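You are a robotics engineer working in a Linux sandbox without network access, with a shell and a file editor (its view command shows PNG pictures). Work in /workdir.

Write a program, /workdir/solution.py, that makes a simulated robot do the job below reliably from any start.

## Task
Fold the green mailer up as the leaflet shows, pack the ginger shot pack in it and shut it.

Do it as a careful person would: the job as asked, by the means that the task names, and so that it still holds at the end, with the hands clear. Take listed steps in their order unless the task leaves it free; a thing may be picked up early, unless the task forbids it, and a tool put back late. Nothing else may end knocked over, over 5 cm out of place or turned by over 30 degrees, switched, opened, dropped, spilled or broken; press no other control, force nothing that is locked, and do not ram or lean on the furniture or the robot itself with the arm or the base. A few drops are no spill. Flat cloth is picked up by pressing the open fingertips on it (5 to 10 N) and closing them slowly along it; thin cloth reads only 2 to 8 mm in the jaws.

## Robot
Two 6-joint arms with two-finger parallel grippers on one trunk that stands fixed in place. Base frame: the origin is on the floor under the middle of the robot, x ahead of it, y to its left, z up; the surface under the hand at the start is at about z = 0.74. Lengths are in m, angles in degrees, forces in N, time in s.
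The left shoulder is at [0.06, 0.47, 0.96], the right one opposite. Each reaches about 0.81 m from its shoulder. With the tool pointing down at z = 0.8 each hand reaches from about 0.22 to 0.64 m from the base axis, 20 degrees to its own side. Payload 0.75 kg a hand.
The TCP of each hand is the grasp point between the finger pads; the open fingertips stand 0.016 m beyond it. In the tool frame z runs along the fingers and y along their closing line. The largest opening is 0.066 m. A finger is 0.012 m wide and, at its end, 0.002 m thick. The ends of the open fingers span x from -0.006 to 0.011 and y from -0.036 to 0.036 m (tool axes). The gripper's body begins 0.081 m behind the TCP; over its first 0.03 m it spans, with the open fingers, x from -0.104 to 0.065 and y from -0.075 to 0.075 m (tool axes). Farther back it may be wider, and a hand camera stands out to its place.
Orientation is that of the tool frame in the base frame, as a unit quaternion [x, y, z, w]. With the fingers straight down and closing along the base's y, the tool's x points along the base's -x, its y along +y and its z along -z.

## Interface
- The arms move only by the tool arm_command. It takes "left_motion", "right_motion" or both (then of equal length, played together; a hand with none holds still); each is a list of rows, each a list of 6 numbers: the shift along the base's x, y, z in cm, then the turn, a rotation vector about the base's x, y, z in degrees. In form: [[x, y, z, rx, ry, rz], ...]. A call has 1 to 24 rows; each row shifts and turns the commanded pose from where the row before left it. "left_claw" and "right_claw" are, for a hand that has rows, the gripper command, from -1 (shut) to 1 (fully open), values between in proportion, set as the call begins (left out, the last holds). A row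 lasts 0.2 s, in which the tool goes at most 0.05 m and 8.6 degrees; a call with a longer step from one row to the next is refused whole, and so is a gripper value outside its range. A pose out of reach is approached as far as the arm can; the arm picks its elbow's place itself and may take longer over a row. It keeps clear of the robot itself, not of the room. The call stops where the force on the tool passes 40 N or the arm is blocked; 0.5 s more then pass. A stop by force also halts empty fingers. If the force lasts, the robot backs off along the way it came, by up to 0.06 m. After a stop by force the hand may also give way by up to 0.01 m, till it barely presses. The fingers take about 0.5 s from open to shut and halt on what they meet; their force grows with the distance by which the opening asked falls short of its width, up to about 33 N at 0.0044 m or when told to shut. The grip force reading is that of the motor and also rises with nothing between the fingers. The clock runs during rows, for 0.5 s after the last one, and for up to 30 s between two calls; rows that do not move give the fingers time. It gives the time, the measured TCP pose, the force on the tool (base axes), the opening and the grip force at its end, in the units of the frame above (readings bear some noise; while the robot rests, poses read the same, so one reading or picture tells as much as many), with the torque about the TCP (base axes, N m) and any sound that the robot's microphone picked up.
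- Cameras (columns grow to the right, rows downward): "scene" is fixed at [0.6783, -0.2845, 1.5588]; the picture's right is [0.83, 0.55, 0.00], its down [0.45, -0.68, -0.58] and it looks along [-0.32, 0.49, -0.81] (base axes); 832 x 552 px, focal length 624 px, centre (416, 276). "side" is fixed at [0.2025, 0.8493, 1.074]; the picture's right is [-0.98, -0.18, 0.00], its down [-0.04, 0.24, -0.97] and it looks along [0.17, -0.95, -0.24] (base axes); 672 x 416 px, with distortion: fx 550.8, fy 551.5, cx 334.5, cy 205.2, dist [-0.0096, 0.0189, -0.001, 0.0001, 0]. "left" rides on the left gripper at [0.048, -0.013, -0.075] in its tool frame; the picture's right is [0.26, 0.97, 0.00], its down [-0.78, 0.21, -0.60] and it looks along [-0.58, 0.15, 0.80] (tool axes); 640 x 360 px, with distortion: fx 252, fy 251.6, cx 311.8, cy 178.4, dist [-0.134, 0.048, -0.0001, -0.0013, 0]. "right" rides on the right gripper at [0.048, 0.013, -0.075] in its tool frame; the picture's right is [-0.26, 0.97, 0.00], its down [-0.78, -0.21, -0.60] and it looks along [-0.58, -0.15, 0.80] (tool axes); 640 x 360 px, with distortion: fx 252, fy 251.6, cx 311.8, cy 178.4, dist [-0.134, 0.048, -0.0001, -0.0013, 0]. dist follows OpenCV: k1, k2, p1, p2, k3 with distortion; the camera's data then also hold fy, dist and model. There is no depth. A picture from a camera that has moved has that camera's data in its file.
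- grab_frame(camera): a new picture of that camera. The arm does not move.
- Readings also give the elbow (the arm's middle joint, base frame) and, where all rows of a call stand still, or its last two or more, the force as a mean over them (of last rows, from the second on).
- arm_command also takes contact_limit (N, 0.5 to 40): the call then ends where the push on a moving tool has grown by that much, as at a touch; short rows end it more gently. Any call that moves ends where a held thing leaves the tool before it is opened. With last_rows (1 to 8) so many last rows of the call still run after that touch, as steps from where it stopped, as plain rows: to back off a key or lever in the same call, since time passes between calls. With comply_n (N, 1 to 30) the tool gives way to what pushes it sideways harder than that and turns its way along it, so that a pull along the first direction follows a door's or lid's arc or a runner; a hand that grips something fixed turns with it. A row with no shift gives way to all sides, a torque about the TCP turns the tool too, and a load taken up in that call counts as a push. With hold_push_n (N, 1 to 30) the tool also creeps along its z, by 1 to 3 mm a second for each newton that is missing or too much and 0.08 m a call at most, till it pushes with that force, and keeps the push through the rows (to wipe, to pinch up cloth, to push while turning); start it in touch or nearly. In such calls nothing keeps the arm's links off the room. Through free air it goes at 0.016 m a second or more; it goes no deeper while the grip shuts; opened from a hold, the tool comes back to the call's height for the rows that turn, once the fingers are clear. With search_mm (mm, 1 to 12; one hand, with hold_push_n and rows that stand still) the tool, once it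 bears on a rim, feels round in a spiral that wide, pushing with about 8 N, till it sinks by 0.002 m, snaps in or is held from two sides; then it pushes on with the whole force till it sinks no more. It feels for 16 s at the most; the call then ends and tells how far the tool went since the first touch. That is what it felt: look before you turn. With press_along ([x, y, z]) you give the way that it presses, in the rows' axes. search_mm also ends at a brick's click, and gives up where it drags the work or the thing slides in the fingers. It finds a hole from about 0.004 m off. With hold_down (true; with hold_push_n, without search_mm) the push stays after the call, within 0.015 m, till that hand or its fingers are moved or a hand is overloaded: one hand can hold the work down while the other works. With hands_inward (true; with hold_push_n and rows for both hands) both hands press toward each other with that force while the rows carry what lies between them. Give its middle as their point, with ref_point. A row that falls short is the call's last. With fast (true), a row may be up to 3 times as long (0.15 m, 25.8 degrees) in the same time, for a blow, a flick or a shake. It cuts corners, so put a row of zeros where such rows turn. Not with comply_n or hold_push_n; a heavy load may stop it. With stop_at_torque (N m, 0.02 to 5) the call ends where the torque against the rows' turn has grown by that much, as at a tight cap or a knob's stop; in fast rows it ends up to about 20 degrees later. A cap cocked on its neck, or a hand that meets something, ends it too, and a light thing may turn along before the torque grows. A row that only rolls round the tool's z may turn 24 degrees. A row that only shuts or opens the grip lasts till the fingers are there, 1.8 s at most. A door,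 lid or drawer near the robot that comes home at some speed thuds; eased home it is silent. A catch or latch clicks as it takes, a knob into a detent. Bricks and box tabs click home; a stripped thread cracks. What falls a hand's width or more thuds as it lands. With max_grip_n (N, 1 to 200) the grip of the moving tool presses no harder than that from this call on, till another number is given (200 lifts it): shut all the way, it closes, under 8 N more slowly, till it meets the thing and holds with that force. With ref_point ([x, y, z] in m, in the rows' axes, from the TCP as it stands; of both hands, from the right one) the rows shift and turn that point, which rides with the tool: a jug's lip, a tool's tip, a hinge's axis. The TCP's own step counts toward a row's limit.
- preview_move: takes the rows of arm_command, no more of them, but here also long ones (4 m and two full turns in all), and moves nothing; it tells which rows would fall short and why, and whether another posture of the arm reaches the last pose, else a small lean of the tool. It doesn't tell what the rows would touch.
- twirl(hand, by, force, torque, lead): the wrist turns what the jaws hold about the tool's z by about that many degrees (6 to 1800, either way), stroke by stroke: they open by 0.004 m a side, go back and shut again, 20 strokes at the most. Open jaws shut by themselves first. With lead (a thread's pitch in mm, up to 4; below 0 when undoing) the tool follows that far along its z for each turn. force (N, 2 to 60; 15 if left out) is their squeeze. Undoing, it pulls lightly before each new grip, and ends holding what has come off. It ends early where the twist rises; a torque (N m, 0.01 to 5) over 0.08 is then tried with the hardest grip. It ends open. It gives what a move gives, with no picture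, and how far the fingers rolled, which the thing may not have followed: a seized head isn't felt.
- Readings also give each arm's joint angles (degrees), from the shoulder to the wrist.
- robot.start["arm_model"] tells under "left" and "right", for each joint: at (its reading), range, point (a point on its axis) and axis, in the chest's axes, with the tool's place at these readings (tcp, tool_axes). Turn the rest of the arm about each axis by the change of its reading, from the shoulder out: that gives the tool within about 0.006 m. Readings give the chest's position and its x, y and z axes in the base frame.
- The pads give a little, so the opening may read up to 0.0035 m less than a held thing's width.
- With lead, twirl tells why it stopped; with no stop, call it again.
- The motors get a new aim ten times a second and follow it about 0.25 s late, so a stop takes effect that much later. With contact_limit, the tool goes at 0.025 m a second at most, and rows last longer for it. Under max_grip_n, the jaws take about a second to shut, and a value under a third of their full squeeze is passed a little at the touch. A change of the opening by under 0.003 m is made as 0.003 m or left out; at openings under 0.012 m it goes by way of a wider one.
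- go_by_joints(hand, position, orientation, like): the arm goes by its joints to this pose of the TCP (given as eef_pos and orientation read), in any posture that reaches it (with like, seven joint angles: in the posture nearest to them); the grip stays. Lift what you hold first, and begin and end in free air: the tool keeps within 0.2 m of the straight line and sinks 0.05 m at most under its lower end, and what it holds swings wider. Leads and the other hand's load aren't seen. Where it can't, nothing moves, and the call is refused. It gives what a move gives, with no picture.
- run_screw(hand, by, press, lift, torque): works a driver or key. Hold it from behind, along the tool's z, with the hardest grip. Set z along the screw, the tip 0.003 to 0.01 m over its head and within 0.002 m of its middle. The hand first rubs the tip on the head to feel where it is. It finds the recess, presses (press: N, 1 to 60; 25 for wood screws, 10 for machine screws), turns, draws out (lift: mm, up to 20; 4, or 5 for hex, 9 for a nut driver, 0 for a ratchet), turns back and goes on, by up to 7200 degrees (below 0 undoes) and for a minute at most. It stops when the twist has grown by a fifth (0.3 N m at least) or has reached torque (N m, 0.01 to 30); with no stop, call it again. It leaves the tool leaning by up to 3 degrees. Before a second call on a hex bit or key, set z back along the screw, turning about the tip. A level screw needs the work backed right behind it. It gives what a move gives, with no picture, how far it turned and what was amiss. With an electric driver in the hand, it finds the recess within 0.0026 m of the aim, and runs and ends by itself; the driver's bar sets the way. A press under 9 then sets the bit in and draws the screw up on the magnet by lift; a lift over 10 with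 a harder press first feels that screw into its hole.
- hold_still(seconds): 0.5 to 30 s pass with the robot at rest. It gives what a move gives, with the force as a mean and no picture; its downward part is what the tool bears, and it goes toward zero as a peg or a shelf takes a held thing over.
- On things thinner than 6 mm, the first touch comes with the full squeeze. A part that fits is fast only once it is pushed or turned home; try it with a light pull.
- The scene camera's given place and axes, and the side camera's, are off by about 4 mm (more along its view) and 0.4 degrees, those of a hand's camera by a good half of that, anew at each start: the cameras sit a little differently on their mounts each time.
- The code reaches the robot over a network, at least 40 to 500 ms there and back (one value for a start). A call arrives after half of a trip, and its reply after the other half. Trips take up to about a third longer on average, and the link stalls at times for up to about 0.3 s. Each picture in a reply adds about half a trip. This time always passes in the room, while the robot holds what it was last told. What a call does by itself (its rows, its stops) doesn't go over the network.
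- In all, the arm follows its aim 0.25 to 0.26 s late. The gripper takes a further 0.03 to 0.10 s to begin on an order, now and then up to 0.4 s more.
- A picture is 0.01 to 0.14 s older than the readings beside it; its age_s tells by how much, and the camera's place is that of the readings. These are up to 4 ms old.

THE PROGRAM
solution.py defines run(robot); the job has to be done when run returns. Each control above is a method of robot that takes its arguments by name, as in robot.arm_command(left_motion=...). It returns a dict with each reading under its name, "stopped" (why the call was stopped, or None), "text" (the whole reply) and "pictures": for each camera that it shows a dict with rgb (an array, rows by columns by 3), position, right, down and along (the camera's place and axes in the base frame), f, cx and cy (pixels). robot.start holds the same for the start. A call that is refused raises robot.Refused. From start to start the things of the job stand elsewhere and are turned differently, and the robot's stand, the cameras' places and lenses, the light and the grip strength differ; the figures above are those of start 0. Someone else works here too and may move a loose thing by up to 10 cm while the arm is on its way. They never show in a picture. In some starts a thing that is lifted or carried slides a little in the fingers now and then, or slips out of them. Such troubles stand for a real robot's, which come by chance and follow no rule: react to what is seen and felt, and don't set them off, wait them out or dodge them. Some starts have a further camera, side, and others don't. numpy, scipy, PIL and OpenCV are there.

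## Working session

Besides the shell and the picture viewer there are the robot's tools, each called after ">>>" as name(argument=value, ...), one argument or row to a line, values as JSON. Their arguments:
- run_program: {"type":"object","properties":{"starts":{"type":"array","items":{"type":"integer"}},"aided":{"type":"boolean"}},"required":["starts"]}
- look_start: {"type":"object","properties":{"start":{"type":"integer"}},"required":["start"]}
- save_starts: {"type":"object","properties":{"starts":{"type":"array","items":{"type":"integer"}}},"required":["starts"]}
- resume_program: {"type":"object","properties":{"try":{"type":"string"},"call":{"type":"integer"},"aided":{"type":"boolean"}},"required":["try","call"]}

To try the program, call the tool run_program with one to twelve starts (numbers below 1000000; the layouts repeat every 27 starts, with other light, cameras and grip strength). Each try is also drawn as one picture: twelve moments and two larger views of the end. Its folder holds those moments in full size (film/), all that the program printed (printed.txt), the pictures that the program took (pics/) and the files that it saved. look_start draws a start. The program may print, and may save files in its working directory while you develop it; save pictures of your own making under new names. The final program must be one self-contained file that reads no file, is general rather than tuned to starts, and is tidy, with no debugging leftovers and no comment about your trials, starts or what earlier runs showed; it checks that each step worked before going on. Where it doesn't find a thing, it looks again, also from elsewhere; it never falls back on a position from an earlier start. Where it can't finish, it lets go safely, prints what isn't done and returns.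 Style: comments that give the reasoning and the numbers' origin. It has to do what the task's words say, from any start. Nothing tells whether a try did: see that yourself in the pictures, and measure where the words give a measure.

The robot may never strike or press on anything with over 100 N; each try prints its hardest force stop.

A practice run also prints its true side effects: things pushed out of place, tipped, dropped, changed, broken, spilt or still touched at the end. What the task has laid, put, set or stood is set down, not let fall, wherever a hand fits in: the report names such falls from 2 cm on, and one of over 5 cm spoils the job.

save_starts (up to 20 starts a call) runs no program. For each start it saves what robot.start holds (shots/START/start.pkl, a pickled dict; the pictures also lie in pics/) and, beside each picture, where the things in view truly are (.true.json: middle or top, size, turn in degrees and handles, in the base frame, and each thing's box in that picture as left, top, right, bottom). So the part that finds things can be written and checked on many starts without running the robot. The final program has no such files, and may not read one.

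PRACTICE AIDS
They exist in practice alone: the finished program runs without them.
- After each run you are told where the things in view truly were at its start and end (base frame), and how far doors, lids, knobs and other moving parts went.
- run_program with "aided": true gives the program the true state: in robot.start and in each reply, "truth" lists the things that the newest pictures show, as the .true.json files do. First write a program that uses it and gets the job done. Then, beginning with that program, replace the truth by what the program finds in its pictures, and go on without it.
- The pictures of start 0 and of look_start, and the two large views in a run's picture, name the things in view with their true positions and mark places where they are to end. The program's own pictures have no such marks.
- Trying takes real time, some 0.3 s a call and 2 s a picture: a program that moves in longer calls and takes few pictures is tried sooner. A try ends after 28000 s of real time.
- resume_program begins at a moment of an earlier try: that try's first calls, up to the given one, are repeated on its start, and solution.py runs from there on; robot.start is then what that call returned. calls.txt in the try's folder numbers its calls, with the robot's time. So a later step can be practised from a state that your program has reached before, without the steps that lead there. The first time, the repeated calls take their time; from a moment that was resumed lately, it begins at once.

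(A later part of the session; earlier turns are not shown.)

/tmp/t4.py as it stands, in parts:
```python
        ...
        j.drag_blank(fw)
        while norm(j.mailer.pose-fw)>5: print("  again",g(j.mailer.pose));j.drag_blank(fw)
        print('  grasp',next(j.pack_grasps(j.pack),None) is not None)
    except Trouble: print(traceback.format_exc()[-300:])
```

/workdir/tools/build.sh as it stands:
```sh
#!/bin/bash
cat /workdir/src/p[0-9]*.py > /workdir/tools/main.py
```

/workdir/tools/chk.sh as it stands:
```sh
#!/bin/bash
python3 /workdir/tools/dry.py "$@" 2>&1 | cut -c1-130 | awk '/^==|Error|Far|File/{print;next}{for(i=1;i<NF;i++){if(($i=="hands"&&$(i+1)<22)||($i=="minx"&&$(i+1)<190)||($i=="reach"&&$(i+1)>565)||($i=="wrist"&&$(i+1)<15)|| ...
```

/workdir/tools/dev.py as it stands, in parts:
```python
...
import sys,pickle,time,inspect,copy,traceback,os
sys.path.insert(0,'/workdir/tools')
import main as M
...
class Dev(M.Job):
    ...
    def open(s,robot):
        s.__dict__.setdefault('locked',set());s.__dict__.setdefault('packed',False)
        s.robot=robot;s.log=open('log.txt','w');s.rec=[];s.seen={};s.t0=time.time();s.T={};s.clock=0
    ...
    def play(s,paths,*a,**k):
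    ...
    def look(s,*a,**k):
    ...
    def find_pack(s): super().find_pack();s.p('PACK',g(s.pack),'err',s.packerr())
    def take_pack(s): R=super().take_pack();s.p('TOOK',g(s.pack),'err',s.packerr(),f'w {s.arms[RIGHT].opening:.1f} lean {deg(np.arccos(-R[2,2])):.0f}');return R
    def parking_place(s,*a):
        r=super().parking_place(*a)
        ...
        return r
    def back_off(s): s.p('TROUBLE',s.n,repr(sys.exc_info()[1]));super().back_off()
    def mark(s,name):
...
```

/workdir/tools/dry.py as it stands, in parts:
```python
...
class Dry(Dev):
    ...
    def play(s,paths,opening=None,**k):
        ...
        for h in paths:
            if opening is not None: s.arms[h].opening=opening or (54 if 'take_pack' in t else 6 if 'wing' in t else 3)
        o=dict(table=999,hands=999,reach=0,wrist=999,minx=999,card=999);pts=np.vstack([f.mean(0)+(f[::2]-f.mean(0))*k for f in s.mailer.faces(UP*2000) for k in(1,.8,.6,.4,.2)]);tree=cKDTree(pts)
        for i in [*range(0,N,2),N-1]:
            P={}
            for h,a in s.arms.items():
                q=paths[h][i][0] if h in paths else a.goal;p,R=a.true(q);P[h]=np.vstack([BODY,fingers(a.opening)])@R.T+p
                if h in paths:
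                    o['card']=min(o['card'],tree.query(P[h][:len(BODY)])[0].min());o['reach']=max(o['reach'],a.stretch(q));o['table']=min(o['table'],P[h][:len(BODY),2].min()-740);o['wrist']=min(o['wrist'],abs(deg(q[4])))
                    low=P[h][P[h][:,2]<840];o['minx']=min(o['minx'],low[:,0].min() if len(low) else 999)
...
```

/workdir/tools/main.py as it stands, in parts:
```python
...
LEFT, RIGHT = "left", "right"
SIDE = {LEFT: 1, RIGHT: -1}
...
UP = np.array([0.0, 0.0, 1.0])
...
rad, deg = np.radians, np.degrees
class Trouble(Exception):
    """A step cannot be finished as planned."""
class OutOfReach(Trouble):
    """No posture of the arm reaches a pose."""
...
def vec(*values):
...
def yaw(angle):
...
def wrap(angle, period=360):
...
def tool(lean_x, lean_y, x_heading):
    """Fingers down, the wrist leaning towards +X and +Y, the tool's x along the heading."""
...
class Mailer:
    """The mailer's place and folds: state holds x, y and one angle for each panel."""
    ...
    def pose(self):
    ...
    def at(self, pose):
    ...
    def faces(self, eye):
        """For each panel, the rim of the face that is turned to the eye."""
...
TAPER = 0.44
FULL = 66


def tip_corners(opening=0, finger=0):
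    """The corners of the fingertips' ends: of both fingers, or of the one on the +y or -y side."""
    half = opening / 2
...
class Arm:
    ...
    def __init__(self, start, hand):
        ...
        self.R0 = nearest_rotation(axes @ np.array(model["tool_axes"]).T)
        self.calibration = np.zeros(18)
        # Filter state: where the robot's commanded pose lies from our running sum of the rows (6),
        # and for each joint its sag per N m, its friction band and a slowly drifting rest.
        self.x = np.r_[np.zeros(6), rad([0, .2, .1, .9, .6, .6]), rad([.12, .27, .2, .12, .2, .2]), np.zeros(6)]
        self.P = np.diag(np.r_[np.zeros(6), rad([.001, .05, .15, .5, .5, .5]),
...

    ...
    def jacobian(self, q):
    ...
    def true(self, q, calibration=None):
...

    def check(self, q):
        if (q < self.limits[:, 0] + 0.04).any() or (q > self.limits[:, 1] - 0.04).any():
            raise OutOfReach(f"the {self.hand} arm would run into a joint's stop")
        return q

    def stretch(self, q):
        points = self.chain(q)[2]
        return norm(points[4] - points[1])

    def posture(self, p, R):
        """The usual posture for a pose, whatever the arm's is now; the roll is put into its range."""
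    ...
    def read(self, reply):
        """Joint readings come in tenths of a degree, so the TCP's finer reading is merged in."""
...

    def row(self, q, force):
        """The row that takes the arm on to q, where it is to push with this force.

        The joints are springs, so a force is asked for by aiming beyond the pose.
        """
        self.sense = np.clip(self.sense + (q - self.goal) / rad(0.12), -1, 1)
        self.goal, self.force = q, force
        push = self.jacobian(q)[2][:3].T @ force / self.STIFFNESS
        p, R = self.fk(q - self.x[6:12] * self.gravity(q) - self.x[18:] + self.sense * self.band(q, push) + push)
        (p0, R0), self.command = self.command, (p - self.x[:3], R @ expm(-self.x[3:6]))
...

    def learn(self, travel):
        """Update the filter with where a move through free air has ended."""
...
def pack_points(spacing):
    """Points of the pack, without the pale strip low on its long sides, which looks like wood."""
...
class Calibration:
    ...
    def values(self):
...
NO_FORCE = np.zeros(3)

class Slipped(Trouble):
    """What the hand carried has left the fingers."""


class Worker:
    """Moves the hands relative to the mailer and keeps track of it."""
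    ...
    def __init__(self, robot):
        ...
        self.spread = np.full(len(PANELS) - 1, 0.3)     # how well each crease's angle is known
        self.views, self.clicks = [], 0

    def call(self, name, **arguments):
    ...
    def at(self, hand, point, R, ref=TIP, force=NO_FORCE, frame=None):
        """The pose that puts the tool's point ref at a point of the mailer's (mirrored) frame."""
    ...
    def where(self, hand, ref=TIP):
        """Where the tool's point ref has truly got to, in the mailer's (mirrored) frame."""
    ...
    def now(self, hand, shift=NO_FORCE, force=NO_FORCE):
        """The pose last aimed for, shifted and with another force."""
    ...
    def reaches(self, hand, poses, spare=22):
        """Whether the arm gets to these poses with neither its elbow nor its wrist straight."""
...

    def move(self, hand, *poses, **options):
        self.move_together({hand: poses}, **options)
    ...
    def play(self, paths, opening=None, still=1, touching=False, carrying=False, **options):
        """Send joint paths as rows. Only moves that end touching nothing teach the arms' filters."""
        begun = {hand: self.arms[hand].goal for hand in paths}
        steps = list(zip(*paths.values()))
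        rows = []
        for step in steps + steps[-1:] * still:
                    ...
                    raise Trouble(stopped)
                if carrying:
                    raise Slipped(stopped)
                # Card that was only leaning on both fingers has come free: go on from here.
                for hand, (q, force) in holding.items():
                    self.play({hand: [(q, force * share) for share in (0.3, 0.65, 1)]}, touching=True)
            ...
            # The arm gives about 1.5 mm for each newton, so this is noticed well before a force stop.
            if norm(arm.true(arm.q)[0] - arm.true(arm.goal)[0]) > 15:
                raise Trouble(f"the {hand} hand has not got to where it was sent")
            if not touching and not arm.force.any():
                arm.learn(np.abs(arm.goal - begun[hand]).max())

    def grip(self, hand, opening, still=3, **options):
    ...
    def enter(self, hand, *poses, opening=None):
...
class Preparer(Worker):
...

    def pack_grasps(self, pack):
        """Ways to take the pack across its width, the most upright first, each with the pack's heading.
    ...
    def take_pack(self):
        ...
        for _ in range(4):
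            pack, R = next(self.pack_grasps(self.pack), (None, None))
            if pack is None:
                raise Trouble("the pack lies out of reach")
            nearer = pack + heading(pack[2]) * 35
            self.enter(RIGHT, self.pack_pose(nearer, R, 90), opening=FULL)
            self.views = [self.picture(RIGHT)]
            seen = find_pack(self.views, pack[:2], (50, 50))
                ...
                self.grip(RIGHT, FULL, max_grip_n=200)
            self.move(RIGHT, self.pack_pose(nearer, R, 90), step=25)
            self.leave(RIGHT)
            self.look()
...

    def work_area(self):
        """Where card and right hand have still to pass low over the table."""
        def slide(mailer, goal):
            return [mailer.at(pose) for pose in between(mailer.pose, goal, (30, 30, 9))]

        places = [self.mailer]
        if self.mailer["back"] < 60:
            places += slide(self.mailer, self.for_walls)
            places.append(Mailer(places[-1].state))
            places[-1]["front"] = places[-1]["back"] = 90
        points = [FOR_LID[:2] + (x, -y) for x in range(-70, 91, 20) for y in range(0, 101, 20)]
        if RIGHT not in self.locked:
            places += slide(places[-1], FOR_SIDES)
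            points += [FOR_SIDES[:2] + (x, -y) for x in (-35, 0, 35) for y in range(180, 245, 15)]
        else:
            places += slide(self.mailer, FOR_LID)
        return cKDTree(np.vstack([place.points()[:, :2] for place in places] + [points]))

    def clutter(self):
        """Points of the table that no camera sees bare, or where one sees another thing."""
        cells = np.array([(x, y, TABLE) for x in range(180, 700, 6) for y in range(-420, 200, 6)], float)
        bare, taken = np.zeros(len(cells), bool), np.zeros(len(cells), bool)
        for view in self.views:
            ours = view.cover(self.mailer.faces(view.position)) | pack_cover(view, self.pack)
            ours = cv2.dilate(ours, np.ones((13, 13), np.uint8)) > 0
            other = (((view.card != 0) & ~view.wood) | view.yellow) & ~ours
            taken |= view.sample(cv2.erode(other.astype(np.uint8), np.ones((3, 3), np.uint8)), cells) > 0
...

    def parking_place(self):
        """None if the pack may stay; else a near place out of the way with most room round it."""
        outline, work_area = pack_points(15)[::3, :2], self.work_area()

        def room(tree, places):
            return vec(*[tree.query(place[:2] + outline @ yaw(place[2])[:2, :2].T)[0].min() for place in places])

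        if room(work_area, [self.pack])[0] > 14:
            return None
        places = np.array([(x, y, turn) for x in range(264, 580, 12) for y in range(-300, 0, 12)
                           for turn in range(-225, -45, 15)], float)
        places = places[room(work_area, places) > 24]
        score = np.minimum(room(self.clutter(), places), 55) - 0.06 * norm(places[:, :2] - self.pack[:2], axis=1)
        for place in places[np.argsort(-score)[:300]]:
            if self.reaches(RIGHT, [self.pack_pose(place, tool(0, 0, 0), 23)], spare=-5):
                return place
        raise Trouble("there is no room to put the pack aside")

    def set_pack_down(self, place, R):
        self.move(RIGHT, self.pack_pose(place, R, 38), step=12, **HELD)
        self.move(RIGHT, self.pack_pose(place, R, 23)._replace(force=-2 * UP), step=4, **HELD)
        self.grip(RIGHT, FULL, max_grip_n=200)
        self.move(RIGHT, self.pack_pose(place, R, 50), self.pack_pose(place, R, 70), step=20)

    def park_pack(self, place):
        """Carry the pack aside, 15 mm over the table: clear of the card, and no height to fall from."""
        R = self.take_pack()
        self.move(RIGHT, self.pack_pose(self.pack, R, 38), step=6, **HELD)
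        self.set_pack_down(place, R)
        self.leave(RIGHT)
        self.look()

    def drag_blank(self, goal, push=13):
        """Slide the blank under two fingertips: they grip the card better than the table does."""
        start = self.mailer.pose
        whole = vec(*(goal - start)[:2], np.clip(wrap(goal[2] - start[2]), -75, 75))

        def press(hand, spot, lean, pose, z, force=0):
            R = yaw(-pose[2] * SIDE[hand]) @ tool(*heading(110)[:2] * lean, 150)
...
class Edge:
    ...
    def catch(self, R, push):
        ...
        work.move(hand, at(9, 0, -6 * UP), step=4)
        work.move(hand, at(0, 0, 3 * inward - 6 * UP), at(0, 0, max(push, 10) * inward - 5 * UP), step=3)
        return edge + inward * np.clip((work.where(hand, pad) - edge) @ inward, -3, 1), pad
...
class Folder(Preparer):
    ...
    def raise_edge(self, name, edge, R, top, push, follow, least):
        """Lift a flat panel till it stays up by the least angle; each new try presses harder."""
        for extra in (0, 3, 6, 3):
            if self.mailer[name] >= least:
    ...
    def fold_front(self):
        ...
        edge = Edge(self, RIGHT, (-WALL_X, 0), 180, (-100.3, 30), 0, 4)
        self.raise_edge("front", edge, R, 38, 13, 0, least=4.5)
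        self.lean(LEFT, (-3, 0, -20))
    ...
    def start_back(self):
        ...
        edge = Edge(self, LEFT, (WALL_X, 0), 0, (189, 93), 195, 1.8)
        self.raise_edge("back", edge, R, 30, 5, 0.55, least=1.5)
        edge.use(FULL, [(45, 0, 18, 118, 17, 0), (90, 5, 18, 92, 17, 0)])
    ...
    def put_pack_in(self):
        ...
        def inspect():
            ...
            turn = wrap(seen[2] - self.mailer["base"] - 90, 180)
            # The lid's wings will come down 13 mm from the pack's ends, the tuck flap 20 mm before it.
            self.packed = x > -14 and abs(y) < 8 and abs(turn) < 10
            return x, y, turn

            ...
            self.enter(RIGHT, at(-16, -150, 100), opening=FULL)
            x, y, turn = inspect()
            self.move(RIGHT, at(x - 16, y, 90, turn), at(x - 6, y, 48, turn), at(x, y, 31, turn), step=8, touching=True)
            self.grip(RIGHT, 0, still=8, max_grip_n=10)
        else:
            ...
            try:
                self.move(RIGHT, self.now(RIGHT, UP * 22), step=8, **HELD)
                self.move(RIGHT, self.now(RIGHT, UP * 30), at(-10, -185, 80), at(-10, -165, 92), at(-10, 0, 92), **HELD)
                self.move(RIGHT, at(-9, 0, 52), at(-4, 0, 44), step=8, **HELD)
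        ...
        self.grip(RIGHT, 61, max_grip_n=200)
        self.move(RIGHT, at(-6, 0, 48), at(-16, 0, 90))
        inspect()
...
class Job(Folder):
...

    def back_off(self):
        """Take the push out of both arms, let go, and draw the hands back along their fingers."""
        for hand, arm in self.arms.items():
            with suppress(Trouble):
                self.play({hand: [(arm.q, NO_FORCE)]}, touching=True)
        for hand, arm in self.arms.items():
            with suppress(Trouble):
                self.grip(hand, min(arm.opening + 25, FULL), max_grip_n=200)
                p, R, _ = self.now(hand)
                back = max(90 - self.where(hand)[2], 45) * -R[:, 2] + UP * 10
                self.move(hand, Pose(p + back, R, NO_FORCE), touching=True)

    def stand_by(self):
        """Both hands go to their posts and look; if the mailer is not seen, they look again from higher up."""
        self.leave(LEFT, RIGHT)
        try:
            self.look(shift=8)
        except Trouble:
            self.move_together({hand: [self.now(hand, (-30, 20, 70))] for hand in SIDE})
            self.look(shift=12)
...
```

View /workdir/view/a.png

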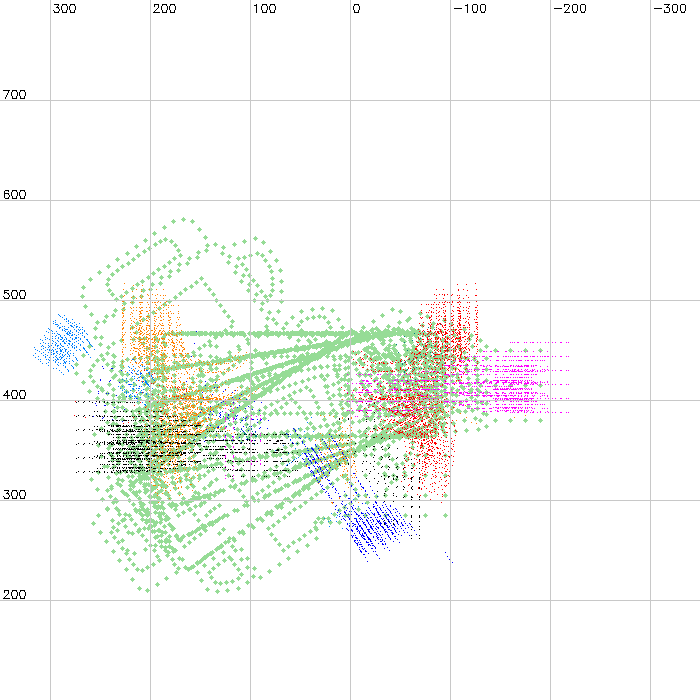

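```bash
cd /workdir && cat > tools/ed.py <<'E'
def sub(path, old, new, count=1):
    path='/workdir/'+path;s=open(path).read()
    assert s.count(old)>=1,(path,old)
    open(path,'w').write(s.replace(old,new,count))
def span(path, a, b, new):
    path='/workdir/'+path;s=open(path).read();i=s.index(a);j=s.index(b,i) if b else len(s)
    open(path,'w').write(s[:i]+new+s[j:])
G,A,V,W,S,F,J=('src/'+n+'.py' for n in('p1_geometry','p2_arm','p3_vision','p4_worker','p5_setup','p6_folds','p7_job'))
E
python3 - <<'E'
import sys;sys.path.insert(0,'/workdir/tools')
from ed import *
span(A,'    def check(self, q):','    def stretch','''    def check(self, q):
        """The posture within the joints' ranges. 7 degrees of roll may be missing: that hardly shifts the tips."""
        inside = np.clip(q, self.limits[:, 0] + 0.04, self.limits[:, 1] - 0.04)
        if (np.abs(inside - q) > (0, 0, 0, 0, 0, rad(7))).any():
            raise OutOfReach(f"the {self.hand} arm would run into a joint's stop")
        return inside

''')
sub(A,'''FULL = 66
''','''FULL = 66
# The corners of its body's underside: the rail of the jaws, the camera before it, the motor behind it.
BODY = np.array([(x, y, z) for xs, half, z in (((-40, -5, 30), 77, -68), ((63,), 25, -72), ((-115, -80), 25, -95))
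                 for x in xs for y in np.linspace(-half, half, 5)])
''')
sub(A,'''        self.calibration = np.zeros(18)
''','''        self.calibration = np.zeros(18)
        self.claw = FULL        # the opening last asked for
        self.trail = []         # the postures and openings since the hand was last clear of the work
''')
sub(A,'''        push = self.jacobian(q)[2][:3].T @ force / self.STIFFNESS
        p, R''','''        push = self.give(q, force)
        p, R''')
sub(A,'''    def row(self, q, force):
        """The row that takes the arm on to q, where it is to push with this force.

        The joints are springs, so a force is asked for by aiming beyond the pose.
        """
''','''    def give(self, q, force):
        """The joints are springs, so a force is asked for by aiming this far beyond a posture."""
        return self.jacobian(q)[2][:3].T @ force / self.STIFFNESS

    def astray(self):
        """How far the hand is from its goal, or from where its push has taken it if that met nothing."""
        give = self.give(self.goal, self.force)
        return min(norm(self.true(self.q)[0] - self.true(self.goal + give * share)[0]) for share in (0, 0.5, 1, 1.5))

    def row(self, q, force):
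        """The row that takes the arm on to q, where it is to push with this force."""
''')
sub(W,'''        if opening is not None:
            options.update({hand + "_claw": opening / FULL * 2 - 1 for hand in paths})
''','''        for hand, path in paths.items():
            arm = self.arms[hand]
            if opening is not None:
                arm.claw, options[hand + "_claw"] = opening, opening / FULL * 2 - 1
            arm.trail.append(([begun[hand]] + [q for q, _ in path], arm.claw))
''')
sub(W,'''            if norm(arm.true(arm.q)[0] - arm.true(arm.goal)[0]) > 15:
                raise Trouble(f"the {hand} hand has not got to where it was sent")
            if not touching and not arm.force.any():
                arm.learn(np.abs(arm.goal - begun[hand]).max())
''','''            if arm.astray() > 15:
                raise Trouble(f"the {hand} hand has not got to where it was sent")
            if not touching and not arm.force.any():
                arm.learn(np.abs(arm.goal - begun[hand]).max())
                _, y, z = self.where(hand)
                if z > 170 or y > 150 and z > 55:
                    arm.trail = []
''')
sub(W,'''                if carrying:
                    raise Slipped(stopped)
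''','''                if carrying:
                    self.arms[RIGHT].trail = []
                    raise Trouble("the pack has slipped out of the fingers")
''')
span(W,'class Slipped','class Worker','')
sub(W,'''    def move(self, hand''','''    def clears(self, poses, mailer):
        """Whether the gripper's body stays off the card in these poses."""
        card = cKDTree(np.vstack([mailer.points(), *mailer.faces(mailer.centre + UP * 500)]))
        return all(card.query(BODY @ R.T + p)[0].min() > 25 for p, R, _ in poses)

    def move(self, hand''')

# ---- setup
span(S,'    def pack_grasps','    def take_pack','''    def pack_grasp(self, pack, mailer):
        """The most upright way to take the pack across its width beside this mailer: its place, the hand's axes in it.

        The pack's heading is that of its end nearer to the shoulder; the wrist leans that way to reach farther.
        """
        away = self.arms[RIGHT].points[0, :2] - pack[:2]
        toward = deg(np.arctan2(away[1], away[0]))
        pack = vec(*pack[:2], toward + wrap(pack[2] - toward, 180))
        across = np.sign(toward - pack[2])
        for along, side in ((0, 0), (8, 0), (16, 0), (8, 4), (16, 4), (24, 0), (24, 5), (16, 9), (32, 5), (32, 10)):
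            R = tool(along, side * across, 0)
            poses = [self.pack_pose(pack, R, z) for z in (23, 50, 90)]
            if self.reaches(RIGHT, poses[:2], spare=15) and self.clears(poses, mailer):
                return pack, R
        return None, None

''')
sub(S,'''            pack, R = next(self.pack_grasps(self.pack), (None, None))
''','''            pack, R = self.pack_grasp(self.pack, self.mailer)
''')
sub(S,'''            self.enter(RIGHT, self.pack_pose(nearer, R, 90), opening=FULL)
''','''            self.enter(RIGHT, self.pack_pose(nearer, R, 130), self.pack_pose(nearer, R, 90), opening=FULL)
''')
sub(S,'''            self.move(RIGHT, self.pack_pose(nearer, R, 90), step=25)
''','''            self.move(RIGHT, self.pack_pose(pack, R, 60), self.pack_pose(nearer, R, 130), step=25)
''')
span(S,'    def work_area','    def clutter','''    def work_area(self):
        """Where card and right hand have still to pass lower than the pack is high."""
        def slide(mailer, goal):
            return [mailer.at(pose) for pose in between(mailer.pose, goal, (30, 30, 9))]

        def zone(place, x0, x1, width):
            points = np.array([(x, -y, 0) for x in np.linspace(x0, x1, 15) for y in np.linspace(0, width, 18)])
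            return points @ yaw(place[2]).T + vec(*place[:2], 0)

        places, zones = [self.mailer], [zone(FOR_LID, -70, 90, 100)]
        if self.mailer["front"] < 60:
            zones.append(zone(self.for_walls, -160, -100, 70))
        if self.mailer["back"] < 60:
            places += slide(self.mailer, self.for_walls)
            places.append(Mailer(places[-1].state))
            places[-1]["front"] = places[-1]["back"] = 90
        if self.mailer["right front ear"] < 60:
            zones += [zone(FOR_SIDES, -110, 35, 150), zone(FOR_SIDES, 35, 105, 180)]
        if RIGHT not in self.locked:
            places += slide(places[-1], FOR_SIDES)
            zones.append(zone(FOR_SIDES, -30, 35, 250))
        else:
            places += slide(self.mailer, FOR_LID)
        return cKDTree(np.vstack([place.points() for place in places] + zones)[:, :2])

''')
span(S,'    def parking_place','    def drag_blank','''    def parking_place(self):
        """None if the pack may stay; else a near place out of the way with most room round it."""
        outline, work_area = pack_points(15)[::3, :2], self.work_area()
        box = Mailer().at(FOR_LID)
        for name in ("front", "back", "left outer", "right outer", "left top", "right top", "left inner", "right inner"):
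            box[name] = 90

        def room(tree, places):
            return vec(*[tree.query(place[:2] + outline @ yaw(place[2])[:2, :2].T)[0].min() for place in places])

        if room(work_area, [self.pack])[0] > 12 and self.pack_grasp(self.pack, box)[0] is not None:
            return None
        places = np.array([(x, y, turn) for x in range(264, 580, 12) for y in range(-300, 0, 12)
                           for turn in range(-225, -45, 15)], float)
        places = places[room(work_area, places) > 22]
        score = np.minimum(room(self.clutter(), places), 55) - 0.06 * norm(places[:, :2] - self.pack[:2], axis=1)
        for place in places[np.argsort(-score)[:300]]:
            poses = [self.pack_pose(place, tool(0, 0, 0), z) for z in (23, 70)]
            if self.reaches(RIGHT, poses, spare=-5) and self.clears(poses, self.mailer) and self.clears(poses, box):
                return place
        raise Trouble("there is no room to put the pack aside")

    def park_pack(self, place):
        """Carry the pack aside, 15 mm over the table: clear of the card, and no height to fall from."""
        R = self.take_pack()
        self.move(RIGHT, self.pack_pose(self.pack, R, 38), step=6, **HELD)
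        self.move(RIGHT, self.pack_pose(place, R, 38), step=12, **HELD)
        self.move(RIGHT, self.pack_pose(place, R, 23)._replace(force=-2 * UP), step=4, **HELD)
        self.release_pack(FULL)
        self.move(RIGHT, self.pack_pose(place, R, 50), self.pack_pose(place, R, 130), step=20)
        self.leave(RIGHT)
        self.look()

    def release_pack(self, opening):
        self.arms[RIGHT].trail = []
        self.grip(RIGHT, opening, max_grip_n=200)

''')
sub(S,'''    def drag_blank(self, goal, push=13):
        """Slide the blank under two fingertips: they grip the card better than the table does."""
        start = self.mailer.pose
        whole = vec(*(goal - start)[:2], np.clip(wrap(goal[2] - start[2]), -75, 75))
''','''    def drag_blank(self, goal, push=18):
        """Slide the blank under two fingertips: they grip the card better than the table does, but creep by a tenth."""
        start = self.mailer.pose
        whole = vec(*(goal - start)[:2], np.clip(wrap(goal[2] - start[2]), -70, 70)) * 1.1
''')

# ---- folds
sub(F,'at(0, 0, max(push, 10) * inward - 5 * UP)','at(0, 0, max(push + 1, 10) * inward - 5 * UP)')
sub(F,'''        """Lift a flat panel till it stays up by the least angle; each new try presses harder."""
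        for extra in (0, 3, 6, 3):''','''        """Lift a flat panel till it stays up by the least angle.

        The pad slips if it presses too little, and also if it presses so hard that the mailer gives way.
        """
        for extra in (0, 2, -2, 3):''')
sub(F,'self.raise_edge("front", edge, R, 38, 13, 0, least=4.5)','self.raise_edge("front", edge, R, 38, 9, 0, least=4.5)')
sub(F,'self.raise_edge("back", edge, R, 30, 5, 0.55, least=1.5)','self.raise_edge("back", edge, R, 30, 8, 0.55, least=1.5)')
span(F,'''            try:
                self.move(RIGHT, self.now(RIGHT, UP * 22)''','''        self.move(RIGHT, at(-6, 0, 48), at(-16, 0, 90))''','''            # It goes round the lid, and is only lifted as far as the wall needs: it may slip.
            outwards = max(215 - self.where(RIGHT)[1], 0)
            self.move(RIGHT, self.now(RIGHT, UP * 22), step=8, **HELD)
            self.move(RIGHT, self.now(RIGHT, UP * 25), self.now(RIGHT, (0, outwards, 25)), at(-10, -215, 75),
                      at(-10, -170, 92), at(-10, 0, 92), **HELD)
            self.move(RIGHT, at(-9, 0, 52), at(-4, 0, 44), step=8, **HELD)
        self.move(RIGHT, at(0, 0, 31, push=3), step=4, touching=True)
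        self.release_pack(61)
''')
sub(F,'''            # The lid's wings will come down 13 mm from the pack's ends, the tuck flap 20 mm before it.
            self.packed = x > -14 and abs(y) < 8 and abs(turn) < 10
''','''            # The lid's wings will come down 9 mm from the pack's ends, the tuck flap 20 mm before it.
            self.packed = x > -14 and abs(y) + 0.4 * abs(turn) < 7
''')
sub(F,'''            x, y, turn = inspect()
            self.move''','''            x, y, turn = inspect()
            x = min(x, 3)       # farther back the hand would push the lid
            self.move''')

span(J,'    def back_off','    def stand_by','''    def back_off(self):
        """Take both hands out the way they went in, the last to move first; a carried pack goes back to its place."""
        for hand in sorted(SIDE, key=lambda hand: hand != self.last_moved):
            arm = self.arms[hand]
            trail, arm.trail = arm.trail, []
            if trail:
                # The last move may have been stopped or blocked on its way.
                postures, opening = trail[-1]
                trail[-1] = postures[:1 + np.argmin(norm(np.array(postures) - arm.q, axis=1))], opening
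            for postures, opening in trail[::-1]:
                with suppress(Trouble):
                    if opening > arm.claw:
                        self.grip(hand, opening)
                    self.play({hand: [(q, NO_FORCE) for q in postures[::-1]]}, still=0, touching=True)
            with suppress(Trouble):
                self.grip(hand, max(arm.claw, min(arm.opening + 10, FULL)), max_grip_n=200)
                self.move(hand, self.now(hand, UP * max(90 - self.where(hand)[2], 0)))

''')
sub(W,'''        begun = {hand: self.arms[hand].goal for hand in paths}
''','''        begun = {hand: self.arms[hand].goal for hand in paths}
        self.last_moved = next(iter(paths))
''')
sub(W,'''        self.views, self.clicks = [], 0
''','''        self.views, self.clicks, self.last_moved = [], 0, RIGHT
''')
sub('/../tmp/t4.py',"next(j.pack_grasps(j.pack),None) is not None","j.pack_grasp(j.pack,j.mailer)[0] is not None")
sub('/../tmp/t4.py',"while norm(j.mailer.pose-fw)>5","while norm(j.mailer.pose-fw)>14")
sub('tools/dev.py',"s.__dict__.setdefault('packed',False)","s.__dict__.setdefault('packed',False);s.__dict__.setdefault('last_moved',RIGHT)\n        for a in s.arms.values(): a.__dict__.setdefault('trail',[]);a.__dict__.setdefault('claw',FULL if a.opening>60 else a.opening if a.opening>8 else 0)")
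sub('tools/dry.py',"BODY=np","DBODY=np");sub('tools/dry.py',"[BODY,fingers","[DBODY,fingers");sub('tools/dry.py',"len(BODY)","len(DBODY)",9)
E
tools/build.sh; python3 tools/dry.py 2>&1 | grep -v "^==" ; python3 /tmp/t4.py 2>&1 | grep -vE "grasp True|survey|reach 57" | cut -c1-150 | tr '\n' ' ' | sed 's/==/\n==/g'
```

```text
PARK [ 552. -168. -135.]
TOOK 545,-120,-90 err  w 54.0 lean 16
Traceback (most recent call last):
  File "/workdir/tools/dry.py", line 42, in <module>
    try: place is None or j.bring(place);step();j.leave(LEFT,RIGHT)
                          ~~~~~~~^^^^^^^
  File "/workdir/tools/main.py", line 1764, in bring
    aside = None if self.pack_in_box() else self.parking_place()
                                            ~~~~~~~~~~~~~~~~~~^^
  File "/workdir/tools/dev.py", line 97, in parking_place
    r=super().parking_place(*a)
  File "/workdir/tools/main.py", line 1089, in parking_place
    score = np.minimum(room(self.clutter(), places), 55) - 0.06 * norm(places[:, :2] - self.pack[:2], axis=1)
                            ~~~~~~~~~~~~^^
  File "/workdir/tools/main.py", line 1067, in clutter
    ours = view.cover(self.mailer.faces(view.position)) | pack_cover(view, self.pack)
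           ^^^^^^^^^^
AttributeError: 'NoneType' object has no attribute 'cover'

== 0 283,94,20 pack 393,-127,5 PARK [ 324. -192.  -75.] TOOK 393,-127,-175 err  w 54.0 lean 0 
== 1 311,12,9 pack 465,-211,86 PARK [ 480. -240. -135.] TOOK 465,-211,-94 err  w 54.0 lean 0 
== 2 340,206,21 pack 368,-99,-158 PARK [ 288. -156. -210.] TOOK 368,-99,-158 err  w 54.0 lean 0 
== 3 289,-12,11 pack 495,-179,-51 PARK [ 504. -216.  -90.] TOOK 495,-179,-231 err  w 54.0 lean 0 
== 4 274,-63,-4 pack 568,-273,27   again 324,31,22 
== 5 391,-25,1 pack 603,-212,-118 
== 6 333,93,-21 pack 421,-131,-167 PARK [ 504. -216.  -90.] TOOK 421,-131,-167 err  w 54.0 lean 0 
== 7 268,12,-37 pack 409,-276,163   again 322,57,9 
== 8 281,52,-10 pack 394,-210,71 PARK [ 396. -252. -180.] TOOK 394,-210,-109 err  w 54.0 lean 0 
== 9 314,214,6 pack 448,-110,-9 PARK [ 504. -216.  -90.] TOOK 448,-110,-189 err  w 54.0 lean 0   again 354,67,38 
== 10 326,103,22 pack 427,-116,15 PARK [ 504. -216.  -90.] TOOK 427,-116,-165 err  w 54.0 lean 0 
== 11 383,127,23 pack 661,-173,0 
== 12 324,113,27 pack 340,-195,172 PARK [ 324. -192.  -75.] TOOK 340,-195,-188 err  w 54.0 lean 0 
== 13 339,64,-12 pack 548,-167,-60 PARK [ 516. -216.  -90.] TOOK 548,-167,-60 err  w 54.0 lean 9 
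== 14 332,-45,7 pack 639,-229,-149 
== 15 388,69,-28 pack 480,-217,104 PARK [ 480. -240. -135.] TOOK 480,-217,-76 err  w 54.0 lean 0 
== 16 362,-28,-6 pack 538,-243,-98 
== 17 297,70,1 pack 436,-109,72 PARK [ 504. -216.  -90.] TOOK 436,-109,-108 err  w 54.0 lean 0 
== 18 302,5,18 pack 485,-238,65 
== 19 396,204,15 pack 509,-64,122 PARK [ 504. -216.  -90.] TOOK 509,-64,-58 err  w 54.0 lean 18 
== 20 356,56,22 pack 449,-194,91 PARK [ 480. -240. -135.] TOOK 449,-194,-89 err  w 54.0 lean 0 
== 21 325,56,30 pack 481,-165,65 PARK [ 504. -216.  -90.] TOOK 481,-165,-115 err  w 54.0 lean 0 
== 22 400,157,27 pack 391,-134,-171 PARK [ 324. -192.  -75.] TOOK 391,-134,-171 err  w 54.0 lean 0 
== 23 337,75,-8 pack 486,-222,-104 
== 24 367,115,16 pack 508,-115,46 PARK [ 504. -216.  -90.] TOOK 508,-115,-134 err  w 54.0 lean 8 
== 25 284,126,10 pack 513,-18,21 PARK [ 516. -216.  -90.] TOOK 513,-18,-159 err  w 54.0 lean 24 
== 26 358,54,-3 pack 537,-212,97 
```

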